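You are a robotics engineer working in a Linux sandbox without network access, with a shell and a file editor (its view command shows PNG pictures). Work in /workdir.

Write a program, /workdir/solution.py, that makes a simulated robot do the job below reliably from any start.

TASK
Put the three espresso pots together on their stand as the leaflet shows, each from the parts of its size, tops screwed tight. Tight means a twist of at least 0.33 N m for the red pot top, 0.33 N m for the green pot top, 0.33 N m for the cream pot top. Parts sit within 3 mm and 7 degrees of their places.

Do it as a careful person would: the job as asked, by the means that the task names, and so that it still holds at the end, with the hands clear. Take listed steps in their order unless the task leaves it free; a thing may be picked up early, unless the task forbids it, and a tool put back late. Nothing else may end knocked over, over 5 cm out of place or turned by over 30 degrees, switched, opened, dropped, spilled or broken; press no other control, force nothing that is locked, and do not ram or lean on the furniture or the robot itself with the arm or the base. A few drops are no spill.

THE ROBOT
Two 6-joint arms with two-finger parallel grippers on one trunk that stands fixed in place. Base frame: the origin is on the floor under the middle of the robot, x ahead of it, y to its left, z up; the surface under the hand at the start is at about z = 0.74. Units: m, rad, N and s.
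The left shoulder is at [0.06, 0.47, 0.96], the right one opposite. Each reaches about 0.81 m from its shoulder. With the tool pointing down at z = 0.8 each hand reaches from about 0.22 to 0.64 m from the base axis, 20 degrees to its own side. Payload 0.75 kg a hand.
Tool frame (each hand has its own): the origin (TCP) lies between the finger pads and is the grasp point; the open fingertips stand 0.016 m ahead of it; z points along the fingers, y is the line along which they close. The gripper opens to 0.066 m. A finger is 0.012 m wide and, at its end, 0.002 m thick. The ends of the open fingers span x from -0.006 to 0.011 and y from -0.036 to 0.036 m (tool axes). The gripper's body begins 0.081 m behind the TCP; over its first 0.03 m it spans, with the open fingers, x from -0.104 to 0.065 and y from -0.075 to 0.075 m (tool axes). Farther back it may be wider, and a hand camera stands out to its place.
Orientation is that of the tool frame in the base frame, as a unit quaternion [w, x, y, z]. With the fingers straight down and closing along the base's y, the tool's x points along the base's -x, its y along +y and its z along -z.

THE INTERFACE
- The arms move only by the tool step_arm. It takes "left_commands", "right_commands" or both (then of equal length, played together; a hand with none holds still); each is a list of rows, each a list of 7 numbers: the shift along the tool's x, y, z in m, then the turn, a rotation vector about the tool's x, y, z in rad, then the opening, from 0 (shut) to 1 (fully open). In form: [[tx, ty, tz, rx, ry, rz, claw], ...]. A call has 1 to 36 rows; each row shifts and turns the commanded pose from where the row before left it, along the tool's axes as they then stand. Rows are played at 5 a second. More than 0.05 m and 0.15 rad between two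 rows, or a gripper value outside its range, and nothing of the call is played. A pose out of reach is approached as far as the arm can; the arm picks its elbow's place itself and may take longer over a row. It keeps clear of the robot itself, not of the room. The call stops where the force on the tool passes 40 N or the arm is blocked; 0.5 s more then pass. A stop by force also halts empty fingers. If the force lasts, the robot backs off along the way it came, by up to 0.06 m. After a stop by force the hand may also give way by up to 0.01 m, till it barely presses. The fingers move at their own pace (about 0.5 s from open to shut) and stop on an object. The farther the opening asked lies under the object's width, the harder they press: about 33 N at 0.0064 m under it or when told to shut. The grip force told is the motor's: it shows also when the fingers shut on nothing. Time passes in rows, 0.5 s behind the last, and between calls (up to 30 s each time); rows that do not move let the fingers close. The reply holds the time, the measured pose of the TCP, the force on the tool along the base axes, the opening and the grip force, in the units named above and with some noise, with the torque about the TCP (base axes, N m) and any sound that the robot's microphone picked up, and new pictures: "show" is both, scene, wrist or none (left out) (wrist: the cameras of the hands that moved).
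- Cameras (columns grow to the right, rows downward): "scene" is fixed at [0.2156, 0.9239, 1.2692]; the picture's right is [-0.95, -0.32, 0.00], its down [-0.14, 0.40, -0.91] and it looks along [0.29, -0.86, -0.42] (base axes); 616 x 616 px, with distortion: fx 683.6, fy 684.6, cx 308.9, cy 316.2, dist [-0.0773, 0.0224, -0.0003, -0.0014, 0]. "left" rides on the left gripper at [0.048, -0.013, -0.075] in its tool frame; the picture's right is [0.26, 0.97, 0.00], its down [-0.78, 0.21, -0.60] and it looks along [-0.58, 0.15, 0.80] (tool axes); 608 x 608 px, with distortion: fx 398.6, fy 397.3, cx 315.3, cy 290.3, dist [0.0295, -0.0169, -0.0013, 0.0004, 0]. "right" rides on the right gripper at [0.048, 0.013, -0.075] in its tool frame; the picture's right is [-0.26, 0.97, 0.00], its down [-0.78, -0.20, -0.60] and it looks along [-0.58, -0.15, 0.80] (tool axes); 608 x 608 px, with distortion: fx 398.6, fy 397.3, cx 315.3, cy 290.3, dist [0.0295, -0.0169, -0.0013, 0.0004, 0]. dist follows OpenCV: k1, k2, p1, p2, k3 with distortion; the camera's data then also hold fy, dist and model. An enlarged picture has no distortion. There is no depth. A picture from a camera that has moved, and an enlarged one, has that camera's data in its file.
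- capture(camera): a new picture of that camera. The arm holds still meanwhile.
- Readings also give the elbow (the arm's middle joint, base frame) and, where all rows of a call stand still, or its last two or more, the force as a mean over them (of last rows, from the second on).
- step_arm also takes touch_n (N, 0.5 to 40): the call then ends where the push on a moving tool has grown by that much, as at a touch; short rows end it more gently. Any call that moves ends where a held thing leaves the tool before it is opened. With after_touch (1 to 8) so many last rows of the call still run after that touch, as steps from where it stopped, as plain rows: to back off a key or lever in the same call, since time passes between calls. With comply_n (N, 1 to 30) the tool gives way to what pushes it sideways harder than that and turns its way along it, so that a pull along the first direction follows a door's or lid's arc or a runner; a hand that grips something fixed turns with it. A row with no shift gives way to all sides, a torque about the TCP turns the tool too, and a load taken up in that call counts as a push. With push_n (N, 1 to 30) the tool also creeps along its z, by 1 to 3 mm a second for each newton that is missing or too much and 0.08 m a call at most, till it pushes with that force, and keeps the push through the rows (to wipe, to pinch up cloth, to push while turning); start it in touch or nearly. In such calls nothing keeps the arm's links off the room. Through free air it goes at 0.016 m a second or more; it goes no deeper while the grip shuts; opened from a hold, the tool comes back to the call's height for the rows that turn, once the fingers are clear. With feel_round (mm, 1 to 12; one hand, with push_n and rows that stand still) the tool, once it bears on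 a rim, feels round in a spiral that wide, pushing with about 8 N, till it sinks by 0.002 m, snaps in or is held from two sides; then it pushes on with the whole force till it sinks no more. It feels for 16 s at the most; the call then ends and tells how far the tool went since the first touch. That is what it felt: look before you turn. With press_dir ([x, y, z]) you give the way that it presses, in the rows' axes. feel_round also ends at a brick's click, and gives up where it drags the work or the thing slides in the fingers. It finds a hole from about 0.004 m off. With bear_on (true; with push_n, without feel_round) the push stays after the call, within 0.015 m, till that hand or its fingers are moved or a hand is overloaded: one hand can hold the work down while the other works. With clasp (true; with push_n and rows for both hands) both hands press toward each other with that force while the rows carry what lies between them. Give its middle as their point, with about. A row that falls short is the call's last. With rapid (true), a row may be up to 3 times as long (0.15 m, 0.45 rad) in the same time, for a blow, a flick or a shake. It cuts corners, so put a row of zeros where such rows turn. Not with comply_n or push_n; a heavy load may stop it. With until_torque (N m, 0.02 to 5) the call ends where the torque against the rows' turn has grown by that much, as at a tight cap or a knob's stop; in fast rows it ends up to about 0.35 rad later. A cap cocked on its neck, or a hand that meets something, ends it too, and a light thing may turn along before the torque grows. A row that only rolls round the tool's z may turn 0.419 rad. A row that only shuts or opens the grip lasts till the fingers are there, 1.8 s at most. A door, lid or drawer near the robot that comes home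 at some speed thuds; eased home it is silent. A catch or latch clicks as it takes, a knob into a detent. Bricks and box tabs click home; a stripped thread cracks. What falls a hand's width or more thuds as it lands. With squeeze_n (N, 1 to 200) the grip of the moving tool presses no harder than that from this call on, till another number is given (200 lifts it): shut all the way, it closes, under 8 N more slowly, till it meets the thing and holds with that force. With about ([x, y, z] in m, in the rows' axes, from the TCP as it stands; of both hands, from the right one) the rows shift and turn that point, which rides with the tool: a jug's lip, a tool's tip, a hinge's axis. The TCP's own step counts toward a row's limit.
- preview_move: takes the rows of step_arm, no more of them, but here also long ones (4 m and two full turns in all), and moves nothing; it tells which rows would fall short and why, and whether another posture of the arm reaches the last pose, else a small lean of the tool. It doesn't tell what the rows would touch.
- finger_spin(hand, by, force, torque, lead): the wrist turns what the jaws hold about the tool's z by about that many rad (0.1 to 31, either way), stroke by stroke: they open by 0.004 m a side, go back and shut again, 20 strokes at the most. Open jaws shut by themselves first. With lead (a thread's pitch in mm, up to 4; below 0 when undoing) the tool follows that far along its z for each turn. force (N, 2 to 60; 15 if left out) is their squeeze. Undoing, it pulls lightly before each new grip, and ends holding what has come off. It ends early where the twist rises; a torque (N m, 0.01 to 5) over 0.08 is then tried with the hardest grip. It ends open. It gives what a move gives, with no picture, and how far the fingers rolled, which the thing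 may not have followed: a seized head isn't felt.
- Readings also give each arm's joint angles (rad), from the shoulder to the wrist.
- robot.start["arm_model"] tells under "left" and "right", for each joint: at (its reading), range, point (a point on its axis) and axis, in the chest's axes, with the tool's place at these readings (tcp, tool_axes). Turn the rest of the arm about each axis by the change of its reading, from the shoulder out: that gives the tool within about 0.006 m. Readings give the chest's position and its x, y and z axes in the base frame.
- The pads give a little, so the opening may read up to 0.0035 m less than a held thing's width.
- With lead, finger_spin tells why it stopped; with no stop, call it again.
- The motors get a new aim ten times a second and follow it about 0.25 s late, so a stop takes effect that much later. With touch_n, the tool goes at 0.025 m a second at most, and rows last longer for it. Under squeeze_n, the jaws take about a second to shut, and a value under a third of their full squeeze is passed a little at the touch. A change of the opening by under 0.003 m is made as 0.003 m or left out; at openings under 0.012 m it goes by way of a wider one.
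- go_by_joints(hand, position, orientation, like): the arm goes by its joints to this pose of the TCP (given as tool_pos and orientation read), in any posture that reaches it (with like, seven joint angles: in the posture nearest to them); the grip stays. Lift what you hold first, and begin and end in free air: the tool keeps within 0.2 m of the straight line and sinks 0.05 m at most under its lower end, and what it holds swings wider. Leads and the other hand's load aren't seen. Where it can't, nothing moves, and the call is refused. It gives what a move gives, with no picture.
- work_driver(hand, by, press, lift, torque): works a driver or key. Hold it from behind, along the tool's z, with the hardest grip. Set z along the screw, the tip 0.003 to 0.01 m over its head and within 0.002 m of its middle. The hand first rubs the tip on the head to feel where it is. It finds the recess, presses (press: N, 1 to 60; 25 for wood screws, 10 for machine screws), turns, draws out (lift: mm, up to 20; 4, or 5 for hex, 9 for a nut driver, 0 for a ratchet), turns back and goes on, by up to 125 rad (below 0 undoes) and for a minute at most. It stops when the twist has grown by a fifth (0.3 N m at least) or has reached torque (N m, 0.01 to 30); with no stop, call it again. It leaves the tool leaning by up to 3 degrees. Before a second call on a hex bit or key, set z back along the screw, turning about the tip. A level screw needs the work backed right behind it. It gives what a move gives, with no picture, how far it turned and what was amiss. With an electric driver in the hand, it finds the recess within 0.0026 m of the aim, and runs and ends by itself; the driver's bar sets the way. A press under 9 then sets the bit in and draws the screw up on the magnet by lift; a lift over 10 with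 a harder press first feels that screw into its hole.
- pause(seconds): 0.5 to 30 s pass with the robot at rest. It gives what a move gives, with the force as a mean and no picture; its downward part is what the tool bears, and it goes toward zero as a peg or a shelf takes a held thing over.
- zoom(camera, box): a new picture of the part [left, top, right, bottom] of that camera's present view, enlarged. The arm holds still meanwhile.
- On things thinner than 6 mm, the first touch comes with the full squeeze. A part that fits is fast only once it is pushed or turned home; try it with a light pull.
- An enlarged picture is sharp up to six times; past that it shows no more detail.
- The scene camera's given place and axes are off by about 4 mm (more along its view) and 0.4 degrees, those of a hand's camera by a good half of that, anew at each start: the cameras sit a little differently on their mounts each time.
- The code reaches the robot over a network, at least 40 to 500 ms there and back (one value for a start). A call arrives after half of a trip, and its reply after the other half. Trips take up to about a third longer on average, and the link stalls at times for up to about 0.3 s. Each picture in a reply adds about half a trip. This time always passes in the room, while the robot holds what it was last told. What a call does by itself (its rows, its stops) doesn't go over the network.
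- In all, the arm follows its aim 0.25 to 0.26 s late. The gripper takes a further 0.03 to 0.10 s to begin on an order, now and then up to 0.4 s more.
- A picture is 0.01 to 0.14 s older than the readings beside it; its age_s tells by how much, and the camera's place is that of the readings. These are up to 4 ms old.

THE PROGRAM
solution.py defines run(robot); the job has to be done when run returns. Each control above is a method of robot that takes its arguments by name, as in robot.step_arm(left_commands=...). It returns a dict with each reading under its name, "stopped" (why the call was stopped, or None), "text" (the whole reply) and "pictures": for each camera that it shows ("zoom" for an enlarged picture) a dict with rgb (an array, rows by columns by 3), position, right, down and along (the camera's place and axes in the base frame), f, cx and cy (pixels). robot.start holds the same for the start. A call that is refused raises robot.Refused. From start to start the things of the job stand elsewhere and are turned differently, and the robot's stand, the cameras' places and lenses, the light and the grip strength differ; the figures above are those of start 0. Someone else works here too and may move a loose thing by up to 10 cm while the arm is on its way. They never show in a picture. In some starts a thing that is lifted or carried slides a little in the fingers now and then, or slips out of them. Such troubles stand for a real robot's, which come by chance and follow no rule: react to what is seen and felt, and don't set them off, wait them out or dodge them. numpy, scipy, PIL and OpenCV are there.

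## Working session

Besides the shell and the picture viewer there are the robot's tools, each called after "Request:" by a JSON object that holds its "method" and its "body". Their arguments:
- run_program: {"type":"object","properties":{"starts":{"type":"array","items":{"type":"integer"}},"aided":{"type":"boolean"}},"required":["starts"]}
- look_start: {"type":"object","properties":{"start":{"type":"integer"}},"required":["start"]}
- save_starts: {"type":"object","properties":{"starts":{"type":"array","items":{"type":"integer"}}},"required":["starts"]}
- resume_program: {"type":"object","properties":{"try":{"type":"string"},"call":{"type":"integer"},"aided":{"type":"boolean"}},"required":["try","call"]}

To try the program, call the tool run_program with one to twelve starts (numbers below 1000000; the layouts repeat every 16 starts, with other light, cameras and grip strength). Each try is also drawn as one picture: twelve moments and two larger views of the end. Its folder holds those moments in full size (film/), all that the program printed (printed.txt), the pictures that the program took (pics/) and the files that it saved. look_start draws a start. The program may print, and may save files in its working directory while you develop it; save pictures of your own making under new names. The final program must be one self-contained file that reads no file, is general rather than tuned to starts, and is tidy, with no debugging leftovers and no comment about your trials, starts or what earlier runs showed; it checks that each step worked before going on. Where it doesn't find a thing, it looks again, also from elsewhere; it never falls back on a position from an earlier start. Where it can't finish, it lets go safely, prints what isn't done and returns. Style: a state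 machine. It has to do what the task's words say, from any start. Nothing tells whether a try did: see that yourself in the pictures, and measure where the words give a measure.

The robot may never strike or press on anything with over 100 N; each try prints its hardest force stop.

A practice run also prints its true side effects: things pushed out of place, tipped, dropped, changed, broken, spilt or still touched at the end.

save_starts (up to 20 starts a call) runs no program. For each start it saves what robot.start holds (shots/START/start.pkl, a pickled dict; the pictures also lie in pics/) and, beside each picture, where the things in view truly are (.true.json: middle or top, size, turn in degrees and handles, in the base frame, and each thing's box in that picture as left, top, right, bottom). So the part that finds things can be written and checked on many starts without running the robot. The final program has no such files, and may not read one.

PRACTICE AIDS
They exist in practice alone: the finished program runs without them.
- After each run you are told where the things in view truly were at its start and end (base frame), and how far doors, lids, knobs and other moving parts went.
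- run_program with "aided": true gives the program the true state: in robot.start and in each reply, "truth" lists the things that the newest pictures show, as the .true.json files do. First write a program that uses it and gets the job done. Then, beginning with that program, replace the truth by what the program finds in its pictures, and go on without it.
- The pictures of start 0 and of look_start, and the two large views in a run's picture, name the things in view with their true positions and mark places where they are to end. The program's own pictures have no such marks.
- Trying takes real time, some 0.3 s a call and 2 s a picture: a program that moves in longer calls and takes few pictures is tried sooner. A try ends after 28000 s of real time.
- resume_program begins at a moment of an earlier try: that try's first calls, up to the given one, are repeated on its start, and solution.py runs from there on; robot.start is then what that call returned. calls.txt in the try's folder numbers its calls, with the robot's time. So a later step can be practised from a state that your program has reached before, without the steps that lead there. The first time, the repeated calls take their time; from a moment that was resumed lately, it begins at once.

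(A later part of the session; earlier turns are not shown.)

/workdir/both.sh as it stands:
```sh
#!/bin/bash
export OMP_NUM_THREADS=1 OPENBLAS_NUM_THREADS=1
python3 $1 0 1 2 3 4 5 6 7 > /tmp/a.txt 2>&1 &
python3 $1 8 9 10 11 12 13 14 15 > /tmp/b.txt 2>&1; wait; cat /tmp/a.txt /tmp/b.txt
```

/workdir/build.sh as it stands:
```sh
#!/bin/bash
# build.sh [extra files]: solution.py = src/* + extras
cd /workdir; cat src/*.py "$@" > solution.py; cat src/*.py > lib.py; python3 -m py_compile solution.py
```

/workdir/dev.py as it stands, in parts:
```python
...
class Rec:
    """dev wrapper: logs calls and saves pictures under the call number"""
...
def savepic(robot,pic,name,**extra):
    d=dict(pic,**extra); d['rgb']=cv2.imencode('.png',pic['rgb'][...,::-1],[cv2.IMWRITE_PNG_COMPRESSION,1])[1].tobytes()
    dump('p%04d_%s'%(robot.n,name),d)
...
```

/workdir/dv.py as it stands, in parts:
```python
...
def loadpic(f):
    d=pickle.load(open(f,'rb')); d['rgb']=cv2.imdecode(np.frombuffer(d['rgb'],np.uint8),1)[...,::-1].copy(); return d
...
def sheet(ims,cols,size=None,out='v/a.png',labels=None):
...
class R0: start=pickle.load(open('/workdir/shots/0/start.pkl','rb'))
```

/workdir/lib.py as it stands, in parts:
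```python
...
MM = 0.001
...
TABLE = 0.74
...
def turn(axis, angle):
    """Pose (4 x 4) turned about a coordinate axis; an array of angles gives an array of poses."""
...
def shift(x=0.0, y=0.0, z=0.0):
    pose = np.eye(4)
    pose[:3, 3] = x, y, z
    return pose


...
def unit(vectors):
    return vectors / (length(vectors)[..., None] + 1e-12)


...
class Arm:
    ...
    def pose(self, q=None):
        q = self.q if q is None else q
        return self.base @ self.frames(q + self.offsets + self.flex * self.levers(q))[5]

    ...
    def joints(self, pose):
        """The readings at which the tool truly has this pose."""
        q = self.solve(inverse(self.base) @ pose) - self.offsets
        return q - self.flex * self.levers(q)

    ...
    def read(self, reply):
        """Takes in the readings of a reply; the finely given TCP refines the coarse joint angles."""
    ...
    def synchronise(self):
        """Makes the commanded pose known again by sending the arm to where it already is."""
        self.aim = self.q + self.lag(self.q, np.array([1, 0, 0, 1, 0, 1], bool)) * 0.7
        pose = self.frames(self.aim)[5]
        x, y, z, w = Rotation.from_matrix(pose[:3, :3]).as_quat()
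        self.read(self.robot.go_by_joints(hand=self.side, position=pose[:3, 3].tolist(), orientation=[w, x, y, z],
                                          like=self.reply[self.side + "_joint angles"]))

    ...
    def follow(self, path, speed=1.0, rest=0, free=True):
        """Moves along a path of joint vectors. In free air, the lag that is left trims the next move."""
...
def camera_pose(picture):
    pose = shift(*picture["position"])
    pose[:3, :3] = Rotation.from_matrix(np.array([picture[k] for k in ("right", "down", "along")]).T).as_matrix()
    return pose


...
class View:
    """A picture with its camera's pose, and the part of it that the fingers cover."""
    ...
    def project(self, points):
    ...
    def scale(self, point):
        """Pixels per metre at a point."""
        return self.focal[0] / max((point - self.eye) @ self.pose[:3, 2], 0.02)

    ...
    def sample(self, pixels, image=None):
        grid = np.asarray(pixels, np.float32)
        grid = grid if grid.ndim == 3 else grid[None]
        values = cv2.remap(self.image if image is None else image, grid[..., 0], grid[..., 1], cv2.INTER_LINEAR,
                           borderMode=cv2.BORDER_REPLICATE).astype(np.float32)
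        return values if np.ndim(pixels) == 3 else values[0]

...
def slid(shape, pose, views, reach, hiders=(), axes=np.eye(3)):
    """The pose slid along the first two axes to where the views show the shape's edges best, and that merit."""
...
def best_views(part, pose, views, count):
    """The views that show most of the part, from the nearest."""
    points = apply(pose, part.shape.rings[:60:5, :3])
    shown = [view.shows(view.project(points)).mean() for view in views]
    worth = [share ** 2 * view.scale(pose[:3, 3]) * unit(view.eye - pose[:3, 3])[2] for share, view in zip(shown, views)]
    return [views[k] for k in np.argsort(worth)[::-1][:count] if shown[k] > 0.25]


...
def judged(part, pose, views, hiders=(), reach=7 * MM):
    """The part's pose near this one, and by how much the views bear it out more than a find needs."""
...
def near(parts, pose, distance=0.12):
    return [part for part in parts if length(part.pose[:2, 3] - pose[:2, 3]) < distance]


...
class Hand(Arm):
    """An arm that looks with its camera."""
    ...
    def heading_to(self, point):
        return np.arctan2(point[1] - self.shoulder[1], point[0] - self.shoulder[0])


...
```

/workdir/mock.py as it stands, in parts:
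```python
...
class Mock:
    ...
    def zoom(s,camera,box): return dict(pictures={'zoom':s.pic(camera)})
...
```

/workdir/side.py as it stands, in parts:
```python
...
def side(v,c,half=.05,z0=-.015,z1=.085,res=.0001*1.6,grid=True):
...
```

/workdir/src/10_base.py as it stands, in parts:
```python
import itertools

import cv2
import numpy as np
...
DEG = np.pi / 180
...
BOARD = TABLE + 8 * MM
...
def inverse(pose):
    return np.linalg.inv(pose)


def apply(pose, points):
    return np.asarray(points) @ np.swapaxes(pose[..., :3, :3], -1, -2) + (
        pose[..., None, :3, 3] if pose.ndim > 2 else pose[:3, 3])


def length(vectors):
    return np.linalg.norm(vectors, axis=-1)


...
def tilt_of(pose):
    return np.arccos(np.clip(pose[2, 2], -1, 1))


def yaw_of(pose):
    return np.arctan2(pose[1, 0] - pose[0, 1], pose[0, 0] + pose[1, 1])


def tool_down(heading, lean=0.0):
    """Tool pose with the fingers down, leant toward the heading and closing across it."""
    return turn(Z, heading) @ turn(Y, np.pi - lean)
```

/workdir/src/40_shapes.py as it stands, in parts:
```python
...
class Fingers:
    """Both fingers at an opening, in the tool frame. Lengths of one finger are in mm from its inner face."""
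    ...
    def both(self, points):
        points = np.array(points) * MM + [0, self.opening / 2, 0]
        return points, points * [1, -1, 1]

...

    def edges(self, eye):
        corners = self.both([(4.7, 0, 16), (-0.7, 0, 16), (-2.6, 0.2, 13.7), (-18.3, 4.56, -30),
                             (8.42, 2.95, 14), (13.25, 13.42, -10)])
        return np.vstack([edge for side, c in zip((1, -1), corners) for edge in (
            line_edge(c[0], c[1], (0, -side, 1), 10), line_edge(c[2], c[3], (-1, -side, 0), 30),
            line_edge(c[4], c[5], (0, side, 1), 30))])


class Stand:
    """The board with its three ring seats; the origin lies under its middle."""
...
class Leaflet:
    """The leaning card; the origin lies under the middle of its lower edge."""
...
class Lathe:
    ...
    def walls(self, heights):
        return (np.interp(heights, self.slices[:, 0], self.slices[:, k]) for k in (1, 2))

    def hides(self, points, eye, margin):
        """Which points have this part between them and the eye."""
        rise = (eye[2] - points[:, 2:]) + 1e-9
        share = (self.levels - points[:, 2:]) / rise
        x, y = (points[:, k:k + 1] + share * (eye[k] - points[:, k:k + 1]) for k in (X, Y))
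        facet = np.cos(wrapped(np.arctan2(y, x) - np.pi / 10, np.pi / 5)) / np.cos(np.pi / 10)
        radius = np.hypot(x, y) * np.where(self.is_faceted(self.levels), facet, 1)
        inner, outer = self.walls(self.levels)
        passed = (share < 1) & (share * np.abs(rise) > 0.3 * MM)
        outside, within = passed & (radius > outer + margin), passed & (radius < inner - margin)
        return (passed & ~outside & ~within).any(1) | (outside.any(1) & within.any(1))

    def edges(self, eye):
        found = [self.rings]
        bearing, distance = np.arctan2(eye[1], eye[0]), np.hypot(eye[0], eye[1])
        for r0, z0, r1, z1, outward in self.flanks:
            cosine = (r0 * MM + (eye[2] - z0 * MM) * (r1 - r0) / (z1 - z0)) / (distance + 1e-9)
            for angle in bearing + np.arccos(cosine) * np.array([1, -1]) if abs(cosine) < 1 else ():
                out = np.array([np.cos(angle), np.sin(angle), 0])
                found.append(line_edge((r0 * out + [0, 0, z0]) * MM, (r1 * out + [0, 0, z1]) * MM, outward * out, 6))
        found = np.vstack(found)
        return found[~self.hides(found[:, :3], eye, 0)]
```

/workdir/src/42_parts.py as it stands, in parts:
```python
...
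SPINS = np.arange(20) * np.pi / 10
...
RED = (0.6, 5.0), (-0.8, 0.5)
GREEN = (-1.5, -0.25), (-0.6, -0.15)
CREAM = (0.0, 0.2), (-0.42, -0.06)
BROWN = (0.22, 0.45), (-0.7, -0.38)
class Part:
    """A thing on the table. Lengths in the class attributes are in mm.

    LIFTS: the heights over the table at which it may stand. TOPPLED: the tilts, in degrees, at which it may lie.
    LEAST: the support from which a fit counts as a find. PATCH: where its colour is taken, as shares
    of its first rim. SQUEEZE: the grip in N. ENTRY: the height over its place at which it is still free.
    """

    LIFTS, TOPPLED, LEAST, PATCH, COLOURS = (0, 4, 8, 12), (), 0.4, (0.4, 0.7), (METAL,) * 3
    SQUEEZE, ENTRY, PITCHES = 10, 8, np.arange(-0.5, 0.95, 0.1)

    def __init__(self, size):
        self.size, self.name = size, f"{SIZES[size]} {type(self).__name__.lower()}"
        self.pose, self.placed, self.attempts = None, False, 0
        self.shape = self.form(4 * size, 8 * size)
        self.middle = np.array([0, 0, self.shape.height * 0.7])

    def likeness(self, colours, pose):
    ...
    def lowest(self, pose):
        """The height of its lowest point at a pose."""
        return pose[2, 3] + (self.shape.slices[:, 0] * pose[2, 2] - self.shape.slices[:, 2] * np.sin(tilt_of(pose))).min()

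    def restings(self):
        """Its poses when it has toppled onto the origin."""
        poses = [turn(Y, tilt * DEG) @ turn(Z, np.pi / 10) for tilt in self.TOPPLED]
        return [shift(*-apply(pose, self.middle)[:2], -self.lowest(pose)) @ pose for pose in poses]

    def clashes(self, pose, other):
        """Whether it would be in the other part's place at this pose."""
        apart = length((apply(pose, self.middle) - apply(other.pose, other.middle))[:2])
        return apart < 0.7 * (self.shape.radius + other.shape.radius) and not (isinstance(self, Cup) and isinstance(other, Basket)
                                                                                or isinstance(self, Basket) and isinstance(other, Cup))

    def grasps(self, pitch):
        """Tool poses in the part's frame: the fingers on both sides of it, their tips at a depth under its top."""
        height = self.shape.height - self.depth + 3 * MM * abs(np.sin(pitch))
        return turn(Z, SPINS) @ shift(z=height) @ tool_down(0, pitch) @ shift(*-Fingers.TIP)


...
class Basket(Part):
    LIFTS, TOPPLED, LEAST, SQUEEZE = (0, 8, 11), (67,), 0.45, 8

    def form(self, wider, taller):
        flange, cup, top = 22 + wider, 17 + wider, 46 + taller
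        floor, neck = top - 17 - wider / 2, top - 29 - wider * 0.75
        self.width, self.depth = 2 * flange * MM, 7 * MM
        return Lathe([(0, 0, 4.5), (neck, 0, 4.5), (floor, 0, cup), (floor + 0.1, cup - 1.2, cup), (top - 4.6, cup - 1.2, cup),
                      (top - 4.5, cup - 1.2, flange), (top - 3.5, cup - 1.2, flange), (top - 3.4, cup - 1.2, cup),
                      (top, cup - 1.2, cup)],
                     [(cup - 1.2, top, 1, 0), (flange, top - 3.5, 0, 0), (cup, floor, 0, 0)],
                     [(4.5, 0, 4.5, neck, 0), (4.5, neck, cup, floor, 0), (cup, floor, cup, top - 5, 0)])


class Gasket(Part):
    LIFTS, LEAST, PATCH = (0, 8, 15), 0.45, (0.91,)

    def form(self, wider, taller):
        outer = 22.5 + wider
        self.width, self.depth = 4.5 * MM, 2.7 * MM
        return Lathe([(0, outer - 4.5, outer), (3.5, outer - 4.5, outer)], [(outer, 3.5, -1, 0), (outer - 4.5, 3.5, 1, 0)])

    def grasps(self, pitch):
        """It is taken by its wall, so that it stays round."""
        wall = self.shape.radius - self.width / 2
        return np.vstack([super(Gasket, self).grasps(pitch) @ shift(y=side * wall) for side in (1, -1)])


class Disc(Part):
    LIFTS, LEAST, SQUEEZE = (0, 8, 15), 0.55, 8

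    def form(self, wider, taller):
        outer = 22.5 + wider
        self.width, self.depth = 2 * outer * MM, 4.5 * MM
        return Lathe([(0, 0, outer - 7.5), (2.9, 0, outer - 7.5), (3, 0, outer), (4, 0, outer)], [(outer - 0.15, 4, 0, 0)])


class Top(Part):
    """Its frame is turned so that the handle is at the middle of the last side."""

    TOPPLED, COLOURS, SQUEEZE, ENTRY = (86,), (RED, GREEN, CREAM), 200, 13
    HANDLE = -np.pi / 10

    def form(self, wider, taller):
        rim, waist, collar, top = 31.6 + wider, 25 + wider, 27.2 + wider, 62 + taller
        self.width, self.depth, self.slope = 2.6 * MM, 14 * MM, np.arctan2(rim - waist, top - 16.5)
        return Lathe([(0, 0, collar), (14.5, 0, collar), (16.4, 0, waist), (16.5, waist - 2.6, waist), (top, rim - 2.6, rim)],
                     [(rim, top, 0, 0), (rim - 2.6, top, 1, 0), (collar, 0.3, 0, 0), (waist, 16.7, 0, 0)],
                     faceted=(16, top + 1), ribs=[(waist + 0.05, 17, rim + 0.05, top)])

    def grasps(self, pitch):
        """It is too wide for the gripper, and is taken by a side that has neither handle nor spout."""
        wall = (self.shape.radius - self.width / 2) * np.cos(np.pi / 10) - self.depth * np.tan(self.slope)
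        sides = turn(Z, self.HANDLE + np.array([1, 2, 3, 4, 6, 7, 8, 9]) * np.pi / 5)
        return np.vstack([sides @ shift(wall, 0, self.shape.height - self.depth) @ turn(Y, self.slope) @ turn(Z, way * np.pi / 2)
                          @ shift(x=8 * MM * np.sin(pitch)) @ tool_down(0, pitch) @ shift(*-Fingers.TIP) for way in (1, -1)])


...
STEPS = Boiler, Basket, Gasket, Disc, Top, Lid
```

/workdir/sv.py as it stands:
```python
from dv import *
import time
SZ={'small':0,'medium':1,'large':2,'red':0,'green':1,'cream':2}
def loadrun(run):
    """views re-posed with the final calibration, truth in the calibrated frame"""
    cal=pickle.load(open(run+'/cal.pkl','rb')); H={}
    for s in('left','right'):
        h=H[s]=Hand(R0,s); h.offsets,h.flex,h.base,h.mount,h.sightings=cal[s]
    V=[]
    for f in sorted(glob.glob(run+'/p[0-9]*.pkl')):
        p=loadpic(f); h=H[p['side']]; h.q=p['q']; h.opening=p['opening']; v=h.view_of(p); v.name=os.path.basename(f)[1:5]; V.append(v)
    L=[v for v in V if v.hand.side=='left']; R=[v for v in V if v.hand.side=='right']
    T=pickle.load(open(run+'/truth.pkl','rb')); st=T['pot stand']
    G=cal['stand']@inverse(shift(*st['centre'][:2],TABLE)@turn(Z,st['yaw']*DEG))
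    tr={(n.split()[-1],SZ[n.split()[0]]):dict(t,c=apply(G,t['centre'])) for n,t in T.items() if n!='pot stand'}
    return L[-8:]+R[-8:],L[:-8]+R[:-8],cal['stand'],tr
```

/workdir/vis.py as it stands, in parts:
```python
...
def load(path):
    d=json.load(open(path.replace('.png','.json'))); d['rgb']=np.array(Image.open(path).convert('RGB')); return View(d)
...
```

View /workdir/v/a.png

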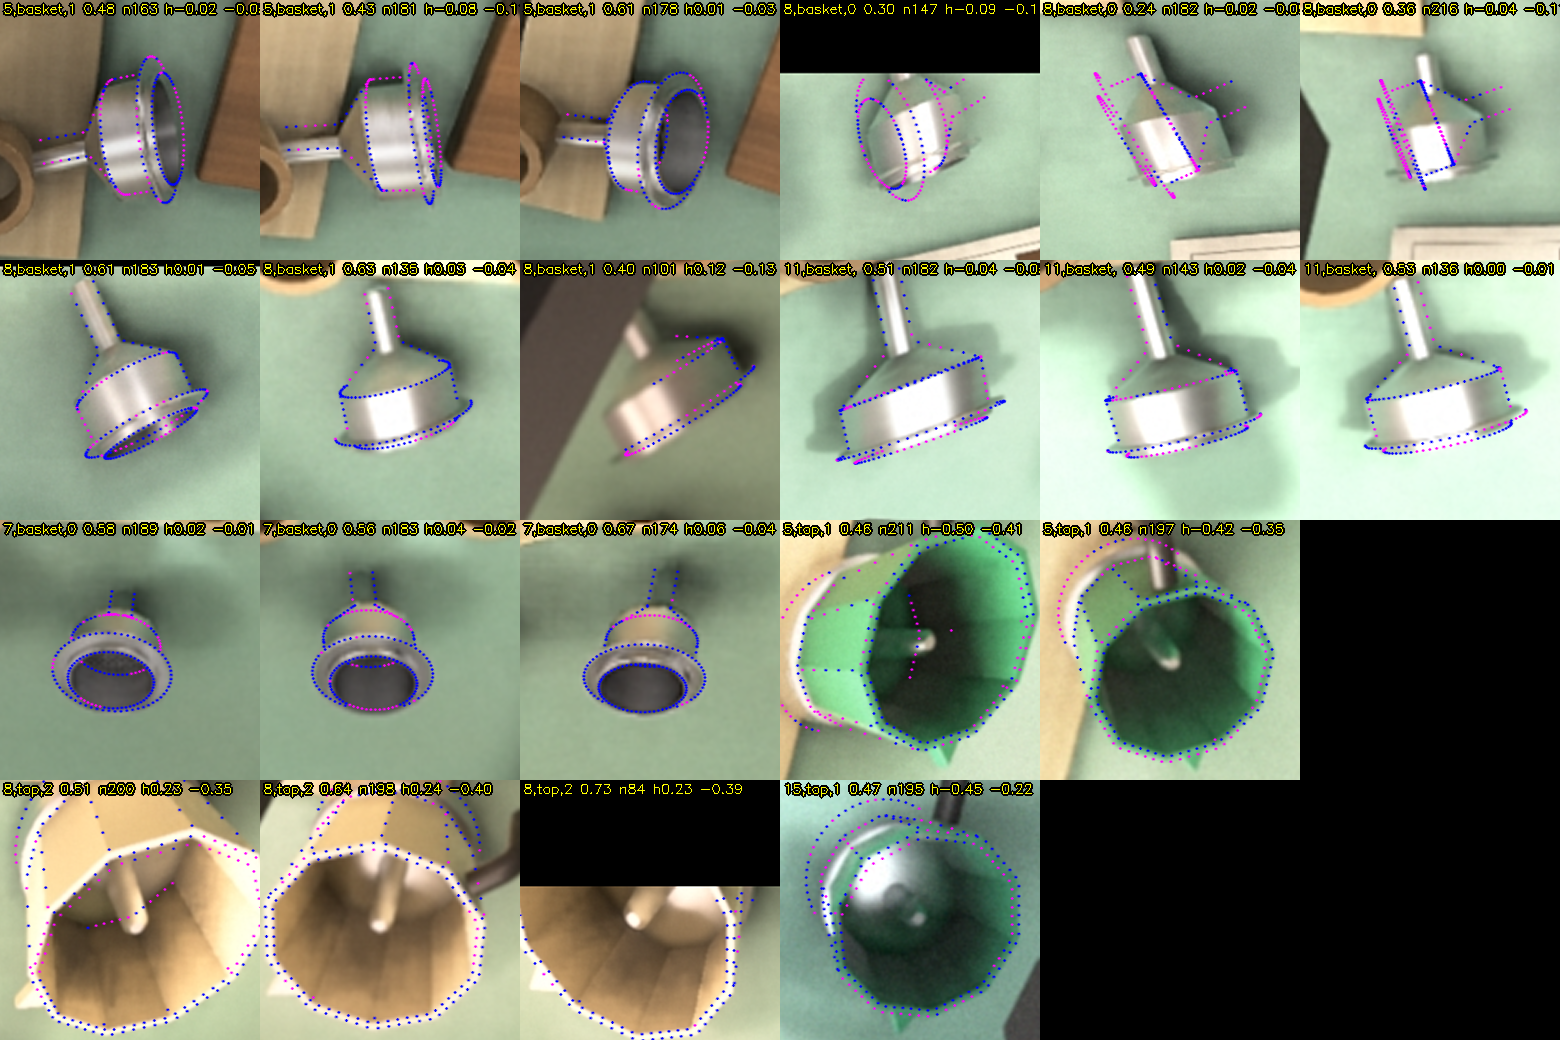

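```bash
cd /workdir && python3 - <<'EOF'
s=open('src/40_shapes.py').read()
s=s.replace('''        return (passed & ~outside & ~within).any(1) | (outside.any(1) & within.any(1))''','''        starts_outside = np.hypot(points[:, 0], points[:, 1]) > np.mean([*self.walls(points[:, 2])], 0) + margin
        starts_outside &= points[:, 2] < self.height - 4 * MM
        return (passed & ~outside & ~within).any(1) | ((outside.any(1) | starts_outside) & within.any(1))''')
s=s.replace("outward * out, 6))","outward * out, 10))")
open('src/40_shapes.py','w').write(s)
s=open('src/42_parts.py').read()
s=s.replace("CREAM = (0.0, 0.2), (-0.42, -0.06)","CREAM = (0.0, 0.26), (-0.45, -0.06)")
s=s.replace(''' and not (isinstance(self, Cup) and isinstance(other, Basket)
                                                                                or isinstance(self, Basket) and isinstance(other, Cup))''',''' and {type(self), type(other)} != {Cup, Basket}''')
open('src/42_parts.py','w').write(s)
EOF
./build.sh; cat > t_ly.py <<'EOF'
from sv import *
runs=sorted(glob.glob('runs/038*')+glob.glob('runs/039*'),key=lambda r:int(r.split('start')[1]))
for i,k in((8,0),(8,1),(11,2),(5,1)):
    V,C,stand,tr=loadrun(runs[i]); p=Basket(k); t=tr['basket',k]
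    poses=shift(*t['c'][:2],TABLE+.002)@turn(Z,np.arange(24)*np.pi/12)@p.restings()[0]
    vs=best_views(p,poses[0],V,3); print(i,k,t['tilt'])
    M=[[slid(p.shape,q,[v],.02) for q in poses] for v in vs]
    for m in M: print(' '.join('%2d'%(x[1]*100) for x in m))
    J=[slid(p.shape,q,vs,.02) for q in poses]
    print(' '.join('%2d'%(x[1]*100) for x in J),'joint')
    print(' '.join('%2d'%((judged(p,x[0],V)[1]+p.LEAST)*100) for x in J),'judged')
EOF
python3 t_ly.py
```

```text
8 0 64
32 26 26 28 27 30 37 41 40 41 39 41 37 37 34 39 48 45 46 47 45 39 39 38
46 40 37 39 37 36 42 44 43 41 37 34 34 35 35 34 44 37 41 39 39 43 37 37
41 47 37 33 38 41 42 43 42 42 40 39 34 30 31 33 41 42 40 38 34 37 36 34
36 34 31 33 34 37 39 42 40 41 40 38 34 33 30 35 41 36 39 38 33 31 29 32 joint
40 45 35 32 30 30 32 34 39 33 34 33 30 33 32 32 38 35 35 31 25 28 25 32 judged
8 1 64
27 43 41 37 34 32 35 36 32 35 38 31 29 26 32 38 36 41 32 39 33 25 23 24
39 53 51 37 29 35 38 35 36 38 36 34 33 29 28 29 36 40 35 39 35 34 37 32
29 35 44 45 44 52 47 46 52 53 59 49 40 39 36 33 36 36 31 32 25 31 32 29
26 45 42 36 31 37 37 35 36 37 40 35 32 28 26 29 33 36 32 30 29 29 30 25 joint
32 56 42 36 33 28 34 35 30 32 30 28 28 28 33 26 33 32 29 34 30 29 29 23 judged
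11 2 65
44 41 32 34 32 32 27 30 32 34 31 25 27 24 24 26 26 30 30 30 32 31 32 35
48 43 33 29 31 31 31 34 33 31 28 29 27 26 29 33 41 34 33 28 41 41 34 35
49 41 37 37 29 26 27 28 34 32 30 28 26 25 26 30 34 30 30 31 29 30 30 37
46 39 31 27 26 26 27 29 32 31 28 26 24 22 24 27 28 31 30 28 29 30 28 34 joint
44 35 28 24 21 21 24 25 27 27 26 24 24 23 22 24 27 26 25 26 23 25 23 30 judged
5 1 75
31 35 28 27 28 29 28 41 40 39 33 28 31 30 30 35 39 31 33 32 29 28 30 30
40 40 42 39 39 38 35 38 42 41 40 37 34 30 30 35 36 35 34 36 39 35 36 37
39 35 36 31 30 32 37 50 44 32 33 31 30 34 32 34 32 31 33 31 35 35 41 42
34 34 31 33 31 30 27 44 42 37 34 31 30 28 27 27 29 27 31 32 32 30 32 33 joint
33 39 32 32 34 34 32 46 49 36 33 33 29 33 29 30 30 30 29 29 33 30 33 33 judged
```

```bash
cd /workdir && cat > src/60_plan.py <<'EOF'


# ---------------------------------------------------------------- planning

Transfer = namedtuple("Transfer", "cost hand grasp place final")
Strokes = namedtuple("Strokes", "cost hand heading lean half")


class Room:
    """Where everything is, and how well a hand can work there."""

    WALL = 0.88
    BODY = np.array([(x, y, -81) for x in np.linspace(-104, 65, 7) for y in np.linspace(-75, 75, 6)]
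                    + [(x, y, -68) for x in (35, 62) for y in (-30, 0, 30)]
                    + [(x, y, z) for z in (-115, -160) for x in (-135, -65, 0, 70) for y in (-80, -27, 27, 80)]) * MM

    def __init__(self):
        self.stand = self.leaflet = None
        self.parts = {(kind, size): kind(size) for kind in STEPS + (Cup,) for size in range(3)}

    def known(self, *without):
        return [part for part in self.parts.values() if part.pose is not None and part not in without]

    def pot(self, size):
        """The parts of a pot that are in their places, from the bottom up."""
        return [self.parts[kind, size] for kind in STEPS if self.parts[kind, size].placed]

    def place_of(self, part):
        """Where a part belongs: upright, on the axis of what takes it."""
        if part.RESTS_ON is None:
            return self.stand @ shift(*Stand.SEATS[part.size], Stand.DECK)
        under = self.parts[part.RESTS_ON, part.size]
        origin = apply(under.pose, [0, 0, under.shape.height]) + [0, 0, part.level]
        return shift(*origin) @ turn(Z, yaw_of(under.pose))

    def clearance(self, points, without=()):
        """The least distance from each set of points to the leaflet, the wall and the parts."""
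        card = apply(inverse(self.leaflet @ Leaflet.FACE), points)
        least = np.max([-card[..., X], np.abs(card[..., Y]) - Leaflet.HALF_WIDTH, card[..., Z] - Leaflet.HEIGHT], 0)
        least = np.minimum(least, self.WALL - points[..., X]).min(-1)
        for part in self.known(*without):
            close = (length(points - part.pose[:3, 3]) < 0.14).any(-1)
            if close.any():
                least[close] = np.minimum(least[close], part.distance(points[close]).min(-1))
        return least

    def hand_clearance(self, poses, opening, touched=(), floor=BOARD):
        """The clearance of a hand at each pose. The fingers may be near the touched parts and the floor."""
        fingers, body = apply(poses, Fingers(opening).points()), apply(poses, self.BODY)
        least = np.min([self.clearance(fingers, touched) + 3 * MM, self.clearance(body), body[..., Z].min(-1) - BOARD], 0)
        return np.where(fingers[..., Z].min(-1) < floor, -1, least)

    def effort(self, hand, poses, opening, touched=(), floor=BOARD):
        """How awkward each pose is for a hand: stretched, near a joint's end, or near things. Infinite if impossible."""
        q = hand.joints(np.stack([poses, shift(z=30 * MM) @ poses]))
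        margin, cost = hand.margin(q).min(0), np.full(len(poses), np.inf)
        able = margin > 0.04
        if able.any():
            gap = self.hand_clearance(poses[able], opening, touched, floor)
            cost[able] = (3 * np.maximum(1.3 - q[0, able, 2], 0) ** 2 + 2 * np.maximum(0.25 - margin[able], 0)
                          + np.where(gap > 4 * MM, np.maximum(1 - gap / (16 * MM), 0), np.inf))
        return cost

    def taking(self, hand, part, pose, grasps):
        """The effort of each grasp (in the part's frame) of a part at a pose."""
        touched = [part] + [other for other in self.pot(part.size) if length(other.pose[:2, 3] - pose[:2, 3]) < 20 * MM]
        return self.effort(hand, pose @ grasps, part.width + 14 * MM, touched, min(part.lowest(pose) - 2 * MM, BOARD + 8 * MM))

    def putting(self, hand, part, place, grasp, spins):
        """The least effort of bringing a part, held by a grasp, to a place, and the place turned accordingly."""
        places = place @ turn(Z, spins)
        cost = self.taking(hand, part, place, turn(Z, spins) @ grasp)
        return cost.min(), places[cost.argmin()]

    def transfer(self, hand, part, pose, place, final):
        """The easiest way for a hand to take a part from a pose to a place."""
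        best, weight = Transfer(np.inf, hand, None, None, final), 1.5 if final else 1
        for pitch in sorted(part.PITCHES, key=abs):
            awkward = part.AWKWARD * pitch ** 2 + 0.3 * max(-pitch, 0)
            for grasps in part.grasps(pitch) if awkward < best.cost else ():
                cost = awkward + self.taking(hand, part, pose, grasps)
                if cost.min() < best.cost:
                    further, turned = self.putting(hand, part, place, grasps[cost.argmin()], part.SPINS)
                    if cost.min() + weight * further < best.cost:
                        best = Transfer(cost.min() + weight * further, hand, grasps[cost.argmin()], turned, final)
        return best

    def spots(self, part):
        """Free places on the stand's deck at which a part can change hands."""
        spots = [(-88, 70), (88, 70), (-3, -78)]
        room = [(length(Stand.SEATS - np.array(spot) * MM) - Stand.OUTER).min() for spot in spots]
        poses = [self.stand @ shift(x * MM, y * MM, Stand.DECK) for (x, y), gap in zip(spots, room) if gap > part.shape.radius + 2 * MM]
        return [pose for pose in poses if not near(self.known(part), pose, 60 * MM)]

    def route(self, hands, part):
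        """The next transfer of a part: to its place or, where that is much easier, to where the other hand takes over."""
        place = self.place_of(part)
        best = min((self.transfer(hand, part, part.pose, place, True) for hand in hands), key=lambda way: way.cost)
        for spot in self.spots(part):
            for first, second in itertools.product(hands, hands) if best.cost > 2.5 else ():
                way = self.transfer(first, part, part.pose, spot, False)
                if way.cost + 2 < best.cost:
                    cost = way.cost + 2 + self.transfer(second, part, spot, place, True).cost
                    best = way._replace(cost=cost) if cost < best.cost else best
        return best

    def strokes(self, hands, top):
        """The easiest way to turn a top with the fingers spread inside its rim."""
        ways = []
        for hand, lean, aside in itertools.product(hands, np.arange(0, 0.9, 0.05), (0, -0.2, 0.2)):
            way = Strokes(0, hand, hand.heading_to(top.pose[:3, 3]) + aside, lean, np.clip(0.2 / (lean + 0.01), 0.42, 0.9))
            cost = self.effort(hand, top.spread(way, np.linspace(-1, 1, 5)), top.span, self.pot(top.size))
            ways.append(way._replace(cost=cost.max() + 0.6 * lean ** 2 + abs(aside)))
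        return min(ways, key=lambda way: way.cost)
EOF
python3 - <<'EOF'
s=open('src/10_base.py').read()
s=s.replace("import itertools\n","import itertools\nfrom collections import namedtuple\n")
open('src/10_base.py','w').write(s)
s=open('src/40_shapes.py').read()
s=s.replace('''    def edges(self, eye):
        corners = self.both(''','''    def points(self):
        blade = np.linspace(self.BLADE[:4], np.array(self.BLADE)[[4, 6, 7, 5]], 5).reshape(-1, 3)
        return np.vstack(self.both(np.vstack([blade, self.KNUCKLE])))

    def edges(self, eye):
        corners = self.both(''')
open('src/40_shapes.py','w').write(s)
s=open('src/42_parts.py').read()
s=s.replace("SQUEEZE, ENTRY, PITCHES = 10, 8, np.arange(-0.5, 0.95, 0.1)","RESTS_ON, SQUEEZE, ENTRY, PITCHES, AWKWARD, SPINS = None, 10, 8, np.arange(-0.5, 0.95, 0.1), 1.0, SPINS")
s=s.replace('''    def restings(self)''','''    def distance(self, points):
        """How far points are from the cylinder round it."""
        local = apply(inverse(self.pose), points)
        return np.maximum(np.hypot(local[..., X], local[..., Y]) - self.shape.radius,
                          np.abs(local[..., Z] - self.shape.height / 2) - self.shape.height / 2)

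    def restings(self)''')
s=s.replace("        return turn(Z, SPINS) @ shift(z=height) @ tool_down(0, pitch) @ shift(*-Fingers.TIP)","        return [turn(Z, SPINS) @ shift(z=height) @ tool_down(0, pitch) @ shift(*-Fingers.TIP)]")
s=s.replace("return np.vstack([super(Gasket, self).grasps(pitch) @ shift(y=side * wall) for side in (1, -1)])","return [grasps @ shift(y=side * wall) for grasps in super().grasps(pitch) for side in (1, -1)]")
s=s.replace('''        return np.vstack([sides @ shift(wall, 0, self.shape.height - self.depth) @ turn(Y, self.slope) @ turn(Z, way * np.pi / 2)
                          @ shift(x=8 * MM * np.sin(pitch)) @ tool_down(0, pitch) @ shift(*-Fingers.TIP) for way in (1, -1)])
''','''        return [sides @ shift(wall, 0, self.shape.height - self.depth) @ turn(Y, self.slope) @ turn(Z, way * np.pi / 2)
                @ shift(x=8 * MM * np.sin(pitch)) @ tool_down(0, pitch) @ shift(*-Fingers.TIP) for way in (1, -1)]

    def distance(self, points):
        handle = apply(self.pose @ turn(Z, self.HANDLE), [self.shape.radius + 12 * MM, 0, self.shape.height - 15 * MM])
        return np.minimum(super().distance(points), length(points - handle) - 20 * MM)

    @staticmethod
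    def hub(lean):
        """The point of the tool that stays in the middle of the rim while the spread fingers turn the top."""
        return np.array([2 + 12 * lean, 0, 0]) * MM

    def spread(self, way, shares):
        """The tool poses at these shares (from 1 to -1) of a stroke."""
        rim = shift(*apply(self.pose, [0, 0, self.shape.height]))
        return rim @ tool_down(way.heading + way.half * np.asarray(shares), way.lean) @ shift(*-self.hub(way.lean))
''')
s=s.replace("    HANDLE = -np.pi / 10\n","    RESTS_ON, AWKWARD, HANDLE = Boiler, 1.5, -np.pi / 10\n")
s=s.replace("np.arctan2(rim - waist, top - 16.5)\n","np.arctan2(rim - waist, top - 16.5)\n        self.level, self.span = -3 * MM, (2 * rim - 26) * MM\n")
s=s.replace("(0, 8, 11), (67,), 0.45, 8\n","(0, 8, 11), (66,), 0.4, 8\n    RESTS_ON = Boiler\n").replace("2 * flange * MM, 7 * MM\n","2 * flange * MM, 7 * MM\n        self.level, self.ENTRY = (4.5 - top) * MM, 20 + wider / 2\n")
s=s.replace("0.45, (0.91,)\n","0.45, (0.91,)\n    RESTS_ON, level = Basket, -3.5 * MM\n").replace("(0, 8, 15), 0.55, 8\n","(0, 8, 15), 0.55, 8\n    RESTS_ON, level = Basket, -3 * MM\n")
s=s.replace("(RED, GREEN, CREAM), 20\n","(RED, GREEN, CREAM), 20\n    RESTS_ON, level, SPINS = Top, -5 * MM, SPINS[::2]\n")
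open('src/42_parts.py','w').write(s)
EOF
./build.sh; cat > t_plan.py <<'EOF'
from sv import *
runs=sorted(glob.glob('runs/038*')+glob.glob('runs/039*'),key=lambda r:int(r.split('start')[1]))
H=[Hand(R0,s) for s in('left','right')]
for i in map(int,sys.argv[1:]):
    F=pickle.load(open(runs[i]+'/found.pkl','rb')); R=Room(); R.stand,R.leaflet=F['stand'],F['leaf']; t0=time.time()
    for (K,k),p in R.parts.items():
        p.pose=F[K.__name__,k]
        if p.pose is not None and tilt_of(p.pose)<5*DEG: p.pose=shift(*p.pose[:3,3])@turn(Z,yaw_of(p.pose))
    out=[]
    for K in STEPS:
        for k in range(3):
            p=R.parts[K,k]; s=K.__name__[:2]+str(k)
            for leg in range(3):
                if p.pose is None: break
                w=R.route(H,p)
                if w.cost==np.inf: s+='!!'; break
                G=w.place@w.grasp; q=w.hand.joints(G); q0=w.hand.joints(p.pose@w.grasp)
                s+=' %s%.1f'%(w.hand.side[0].upper(),w.cost)+('(p%.1f q%.1f %.1f)'%(np.arccos(-G[2,2]),q0[2],q[2]) if w.cost>1.6 else ''); p.pose=w.place
                if w.final: break
            p.pose=R.place_of(p); p.placed=True
            if K is Top:
                w=R.strokes(H,p); s+=' screw %s%.1f l%.2f q%.2f'%(w.hand.side[0].upper(),w.cost,w.lean,w.hand.joints(p.spread(w,np.array([-1,1])))[:,2].min())
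            if '(' in s or '!' in s or K is Top and w.cost>.6: out.append(s)
    print(i,'%.0fs'%(time.time()-t0),'; '.join(out),flush=True)
EOF
./both.sh t_plan.py
```

```text
0 1s Bo1!!
1 2s Ba0 L1.9(p0.8 q0.9 1.7); Ba2 R2.0(p0.8 q2.3 0.8); Ga0 R2.6(p0.8 q1.5 0.8); Di0 R2.5(p0.8 q2.2 0.8); Li0 R2.3(p0.8 q1.5 0.7); Li1 R2.4(p0.8 q0.9 1.2); Li2 R1.9(p0.9 q1.9 0.9)
2 1s Bo0!!
3 2s Ga0 R2.4(p0.0 q2.0 1.3) L0.4; Di0 R2.4(p0.1 q2.4 1.3) L0.4
4 1s Bo1 L3.1(p0.8 q1.1 1.4) R0.2; To1 L2.2(p0.1 q1.7 1.2) R0.2 screw R0.2 l0.50 q1.24
5 1s Ba1!!
6 3s Bo0 L2.8(p0.4 q1.5 1.2) R0.6; Ba1 R3.5(p0.8 q1.5 0.7); Ga1 R3.4(p0.8 q1.8 0.7); Di1 R3.5(p0.8 q1.5 0.7); To0 L2.9(p0.2 q1.8 1.1) R0.7 screw R0.5 l0.75 q1.06; To1 L1.3 screw L1.4 l0.85 q0.78; Li1 R2.6(p0.9 q1.5 0.8)
7 3s Ba0 R3.7(p0.9 q0.8 0.8); Ba2 R4.5(p0.7 q1.1 1.0) L0.8; Ga0 R2.9(p0.9 q2.0 0.8); Ga2 R3.7(p0.7 q1.6 1.1) L0.8; Di0 R2.6(p0.9 q2.2 0.8); Di2 R6.4(p0.8 q2.3 1.0) L2.4(p0.8 q0.9 1.1); To1 L1.1 screw R0.7 l0.80 q0.95; To2 L1.1 screw L0.9 l0.85 q0.92; Li0 R2.7(p0.9 q1.5 0.7); Li2!!
8 1s Bo1 L1.9(p0.9 q1.3 0.9); Ba1!!; To1 L1.9(p0.9 q2.2 0.9) screw R0.2 l0.50 q1.19
9 4s Ba0 R4.8(p0.8 q1.0 1.0) L0.3; Ba2 R4.7(p0.7 q1.0 1.0) L1.2; Ga0 R3.2(p0.8 q1.8 1.1) L0.1; Ga2 R4.2(p0.8 q1.7 1.1) L1.1; Di0!!; Di2!!; To2 L1.3 screw L1.3 l0.85 q0.77; Li0 R3.0(p0.9 q1.6 0.7); Li2!!
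10 1s To2 L2.4(p0.9 q1.2 0.9) screw R0.3 l0.65 q1.18
11 1s Bo1 L2.5(p0.9 q1.7 0.8); Ba2!!; To1 L2.6(p0.9 q1.8 0.8) screw R1.4 l0.85 q0.77; Li1 R2.8(p0.7 q0.9 0.8)
12 1s To2 L1.6(p0.9 q1.3 1.0) screw R0.5 l0.75 q1.06
13 1s 
14 1s Bo1 R1.7(p0.8 q0.8 1.6); Bo2 R1.9(p0.9 q0.9 1.2); To1 L5.1(p0.9 q0.9 0.7) screw R0.0 l0.05 q1.27; To2 L2.8(p0.9 q1.7 0.7) screw R0.4 l0.70 q1.14
15 1s 
```

```bash
cd /workdir && cat > exp.py <<'EOF'
def run(robot):
    robot=Rec(robot); p=robot.start['pictures']['scene']; cam=camera_pose(p); robot.scene=p
    h=Hand(robot,'left'); h.synchronise()
    c=np.array([.42,.3,1.0]); d=unit(c-cam[:3,3]); az=np.arctan2(d[1],d[0]); el=np.arcsin(-d[2])
    base=shift(*c)@turn(Z,az)@turn(Y,el)@turn(Z,-az)@tool_down(az)
    for k,P in enumerate([base@turn(Z,-np.pi/2),base,base@turn(Z,-np.pi/2)@turn(X,-.8),base@turn(Z,-2.4)]):
        q=h.joints(P); print(q)
        if h.margin(q)<0: continue
        h.follow(np.linspace(h.q,q,20),rest=2)
        v=View(p,cam); m=apply(h.pose(),[0,0,-.09]); half=int(.15*v.scale(m)); u,w=np.clip(v.project(m),half,616-half).astype(int).tolist()
        z=robot.zoom(camera='scene',box=[u-half,w-half,u+half,w+half])['pictures']['zoom']; savepic(robot,z,'g',tool=h.pose())
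EOF
./build.sh dev.py exp.py; cd /tmp; python3 -c "
import sys; sys.path.insert(0,'/workdir')
from dv import *
p=R0.start['pictures']['scene']; cam=camera_pose(p); h=Hand(R0,'left')
c=np.array([.42,.3,1.0]); d=unit(c-cam[:3,3]); az=np.arctan2(d[1],d[0]); el=np.arcsin(-d[2])
base=shift(*c)@turn(Z,az)@turn(Y,el)@turn(Z,-az)@tool_down(az)
for P in [base@turn(Z,-np.pi/2),base,base@turn(Z,-np.pi/2)@turn(X,-.8),base@turn(Z,-np.pi/2)@turn(X,.8),base@turn(Z,-2.4)]: print(h.joints(P),d@P[:3,:3])
"
```

```text
[-0.563  0.339  1.36   0.248  1.743 -0.874] [-0. -1.  0.]
[-0.563  0.339  1.36   0.248  1.743  0.697] [-1.  0.  0.]
[-0.692  0.756  1.027  0.752  2.331 -0.768] [-0.    -0.697 -0.717]
[-0.274 -0.005  1.836 -0.381  1.103 -0.453] [-0.    -0.697  0.717]
[-0.563  0.339  1.36   0.248  1.743 -1.703] [ 0.737 -0.675  0.   ]
```

```bash
cd /workdir && sed -i 's/base@turn(Z,-np.pi\/2)@turn(X,-.8),base@turn(Z,-2.4)/base@turn(Z,-np.pi\/2)@turn(X,1.4),base@turn(Z,-2.4)@turn(Z,np.pi)@turn(X,0)/' exp.py && ./build.sh dev.py exp.py
```

```text
(no output)
```

Request:
{"method": "run_program", "body": {"starts": [0]}}

```text
start 0: the program ran to its end; ended at 19 s after 9 calls; force stops 0; side effects: none; picture: runs/040_start0/film.png
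truly, at the start (base frame, m): pot stand middle [0.471, -0.042, 0.749], turned -71.0 degrees; small pot boiler middle [0.518, 0.223, 0.773], turned -152.0 degrees; small coffee basket middle [0.712, -0.334, 0.763], turned -54.0 degrees; small gasket middle [0.459, -0.348, 0.757], turned -91.0 degrees; small filter disc middle [0.377, -0.434, 0.757], turned -91.0 degrees; red pot lid middle [0.564, -0.542, 0.756], turned -92.0 degrees; medium pot boiler middle [0.761, 0.249, 0.769], turned 99.0 degrees; medium coffee basket middle [0.712, -0.418, 0.767], turned 77.0 degrees; medium gasket middle [0.457, -0.436, 0.757], turned -91.0 degrees; medium filter disc middle [0.38, -0.258, 0.757], turned -91.0 degrees; green pot lid middle [0.414, -0.554, 0.756], turned 140.0 degrees; large pot boiler middle [0.358, 0.27, 0.781], turned -4.0 degrees; large coffee basket middle [0.755, -0.571, 0.771], turned 111.0 degrees; large gasket middle [0.46, -0.26, 0.757], turned -91.0 degrees; large filter disc middle [0.379, -0.346, 0.757], turned -91.0 degrees; cream pot lid middle [0.541, -0.349, 0.764], turned -91.0 degrees
truly, at the end (base frame, m): pot stand middle [0.471, -0.042, 0.749], turned -71.0 degrees; small pot boiler middle [0.518, 0.223, 0.773], turned -152.0 degrees; small coffee basket middle [0.712, -0.334, 0.763], turned -54.0 degrees; small gasket middle [0.459, -0.348, 0.757], turned -91.0 degrees; small filter disc middle [0.377, -0.434, 0.757], turned -91.0 degrees; red pot lid middle [0.564, -0.542, 0.756], turned -92.0 degrees; medium pot boiler middle [0.761, 0.249, 0.769], turned 99.0 degrees; medium coffee basket middle [0.712, -0.418, 0.767], turned 77.0 degrees; medium gasket middle [0.457, -0.436, 0.757], turned -91.0 degrees; medium filter disc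 middle [0.38, -0.258, 0.757], turned -91.0 degrees; green pot lid middle [0.414, -0.554, 0.756], turned 140.0 degrees; large pot boiler middle [0.358, 0.27, 0.781], turned -4.0 degrees; large coffee basket middle [0.755, -0.571, 0.771], turned 111.0 degrees; large gasket middle [0.46, -0.26, 0.757], turned -91.0 degrees; large filter disc middle [0.379, -0.346, 0.757], turned -91.0 degrees; cream pot lid middle [0.541, -0.349, 0.764], turned -91.0 degrees
[-0.5629  0.3389  1.3602  0.2481  1.7431 -0.8739]
[-0.5629  0.3389  1.3602  0.2481  1.7431  0.6969]
[-0.0297 -0.029   2.145  -1.2053  1.0224  0.3408]
[-0.5629  0.3389  1.3602  0.2481  1.7431  1.4385]
```

```bash
cd /workdir && cat > t_g.py <<'EOF'
from dv import *
ims=[]
for f,ax in zip(sorted(glob.glob('runs/040_start0/p0*_g.pkl')),((0,2,1),(1,2,0),(0,1,2),None)):
    if ax is None: continue
    p=loadpic(f); v=View(p,camera_pose(p)); T=p['tool']; a,b,c=ax
    A,B=np.meshgrid(np.arange(-130,130.1,.5),np.arange(-220,40.1,.5) if b==2 else np.arange(-130,130.1,.5))
    P=np.zeros(A.shape+(3,)); P[...,a]=A;P[...,b]=B; P[...,c]=-85 if c==2 else 0
    im=(255*(v.sample(v.project(apply(T,P*MM)),v.rgb)/255)**.55).astype(np.uint8)
    for k in range(0,521,40):
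        im[k,::3]=(255,255,0); im[::3,min(k+20,520)]=(255,255,0)
        cv2.putText(im,'%d'%B[k,0],(0,k+4),0,.35,(255,0,0)); 
        if k<500: cv2.putText(im,'%d'%A[0,k+20],(k+8,12),0,.35,(255,0,0))
    ims.append(im)
sheet(ims,3)
EOF
python3 t_g.py
```

```text
(no output)
```

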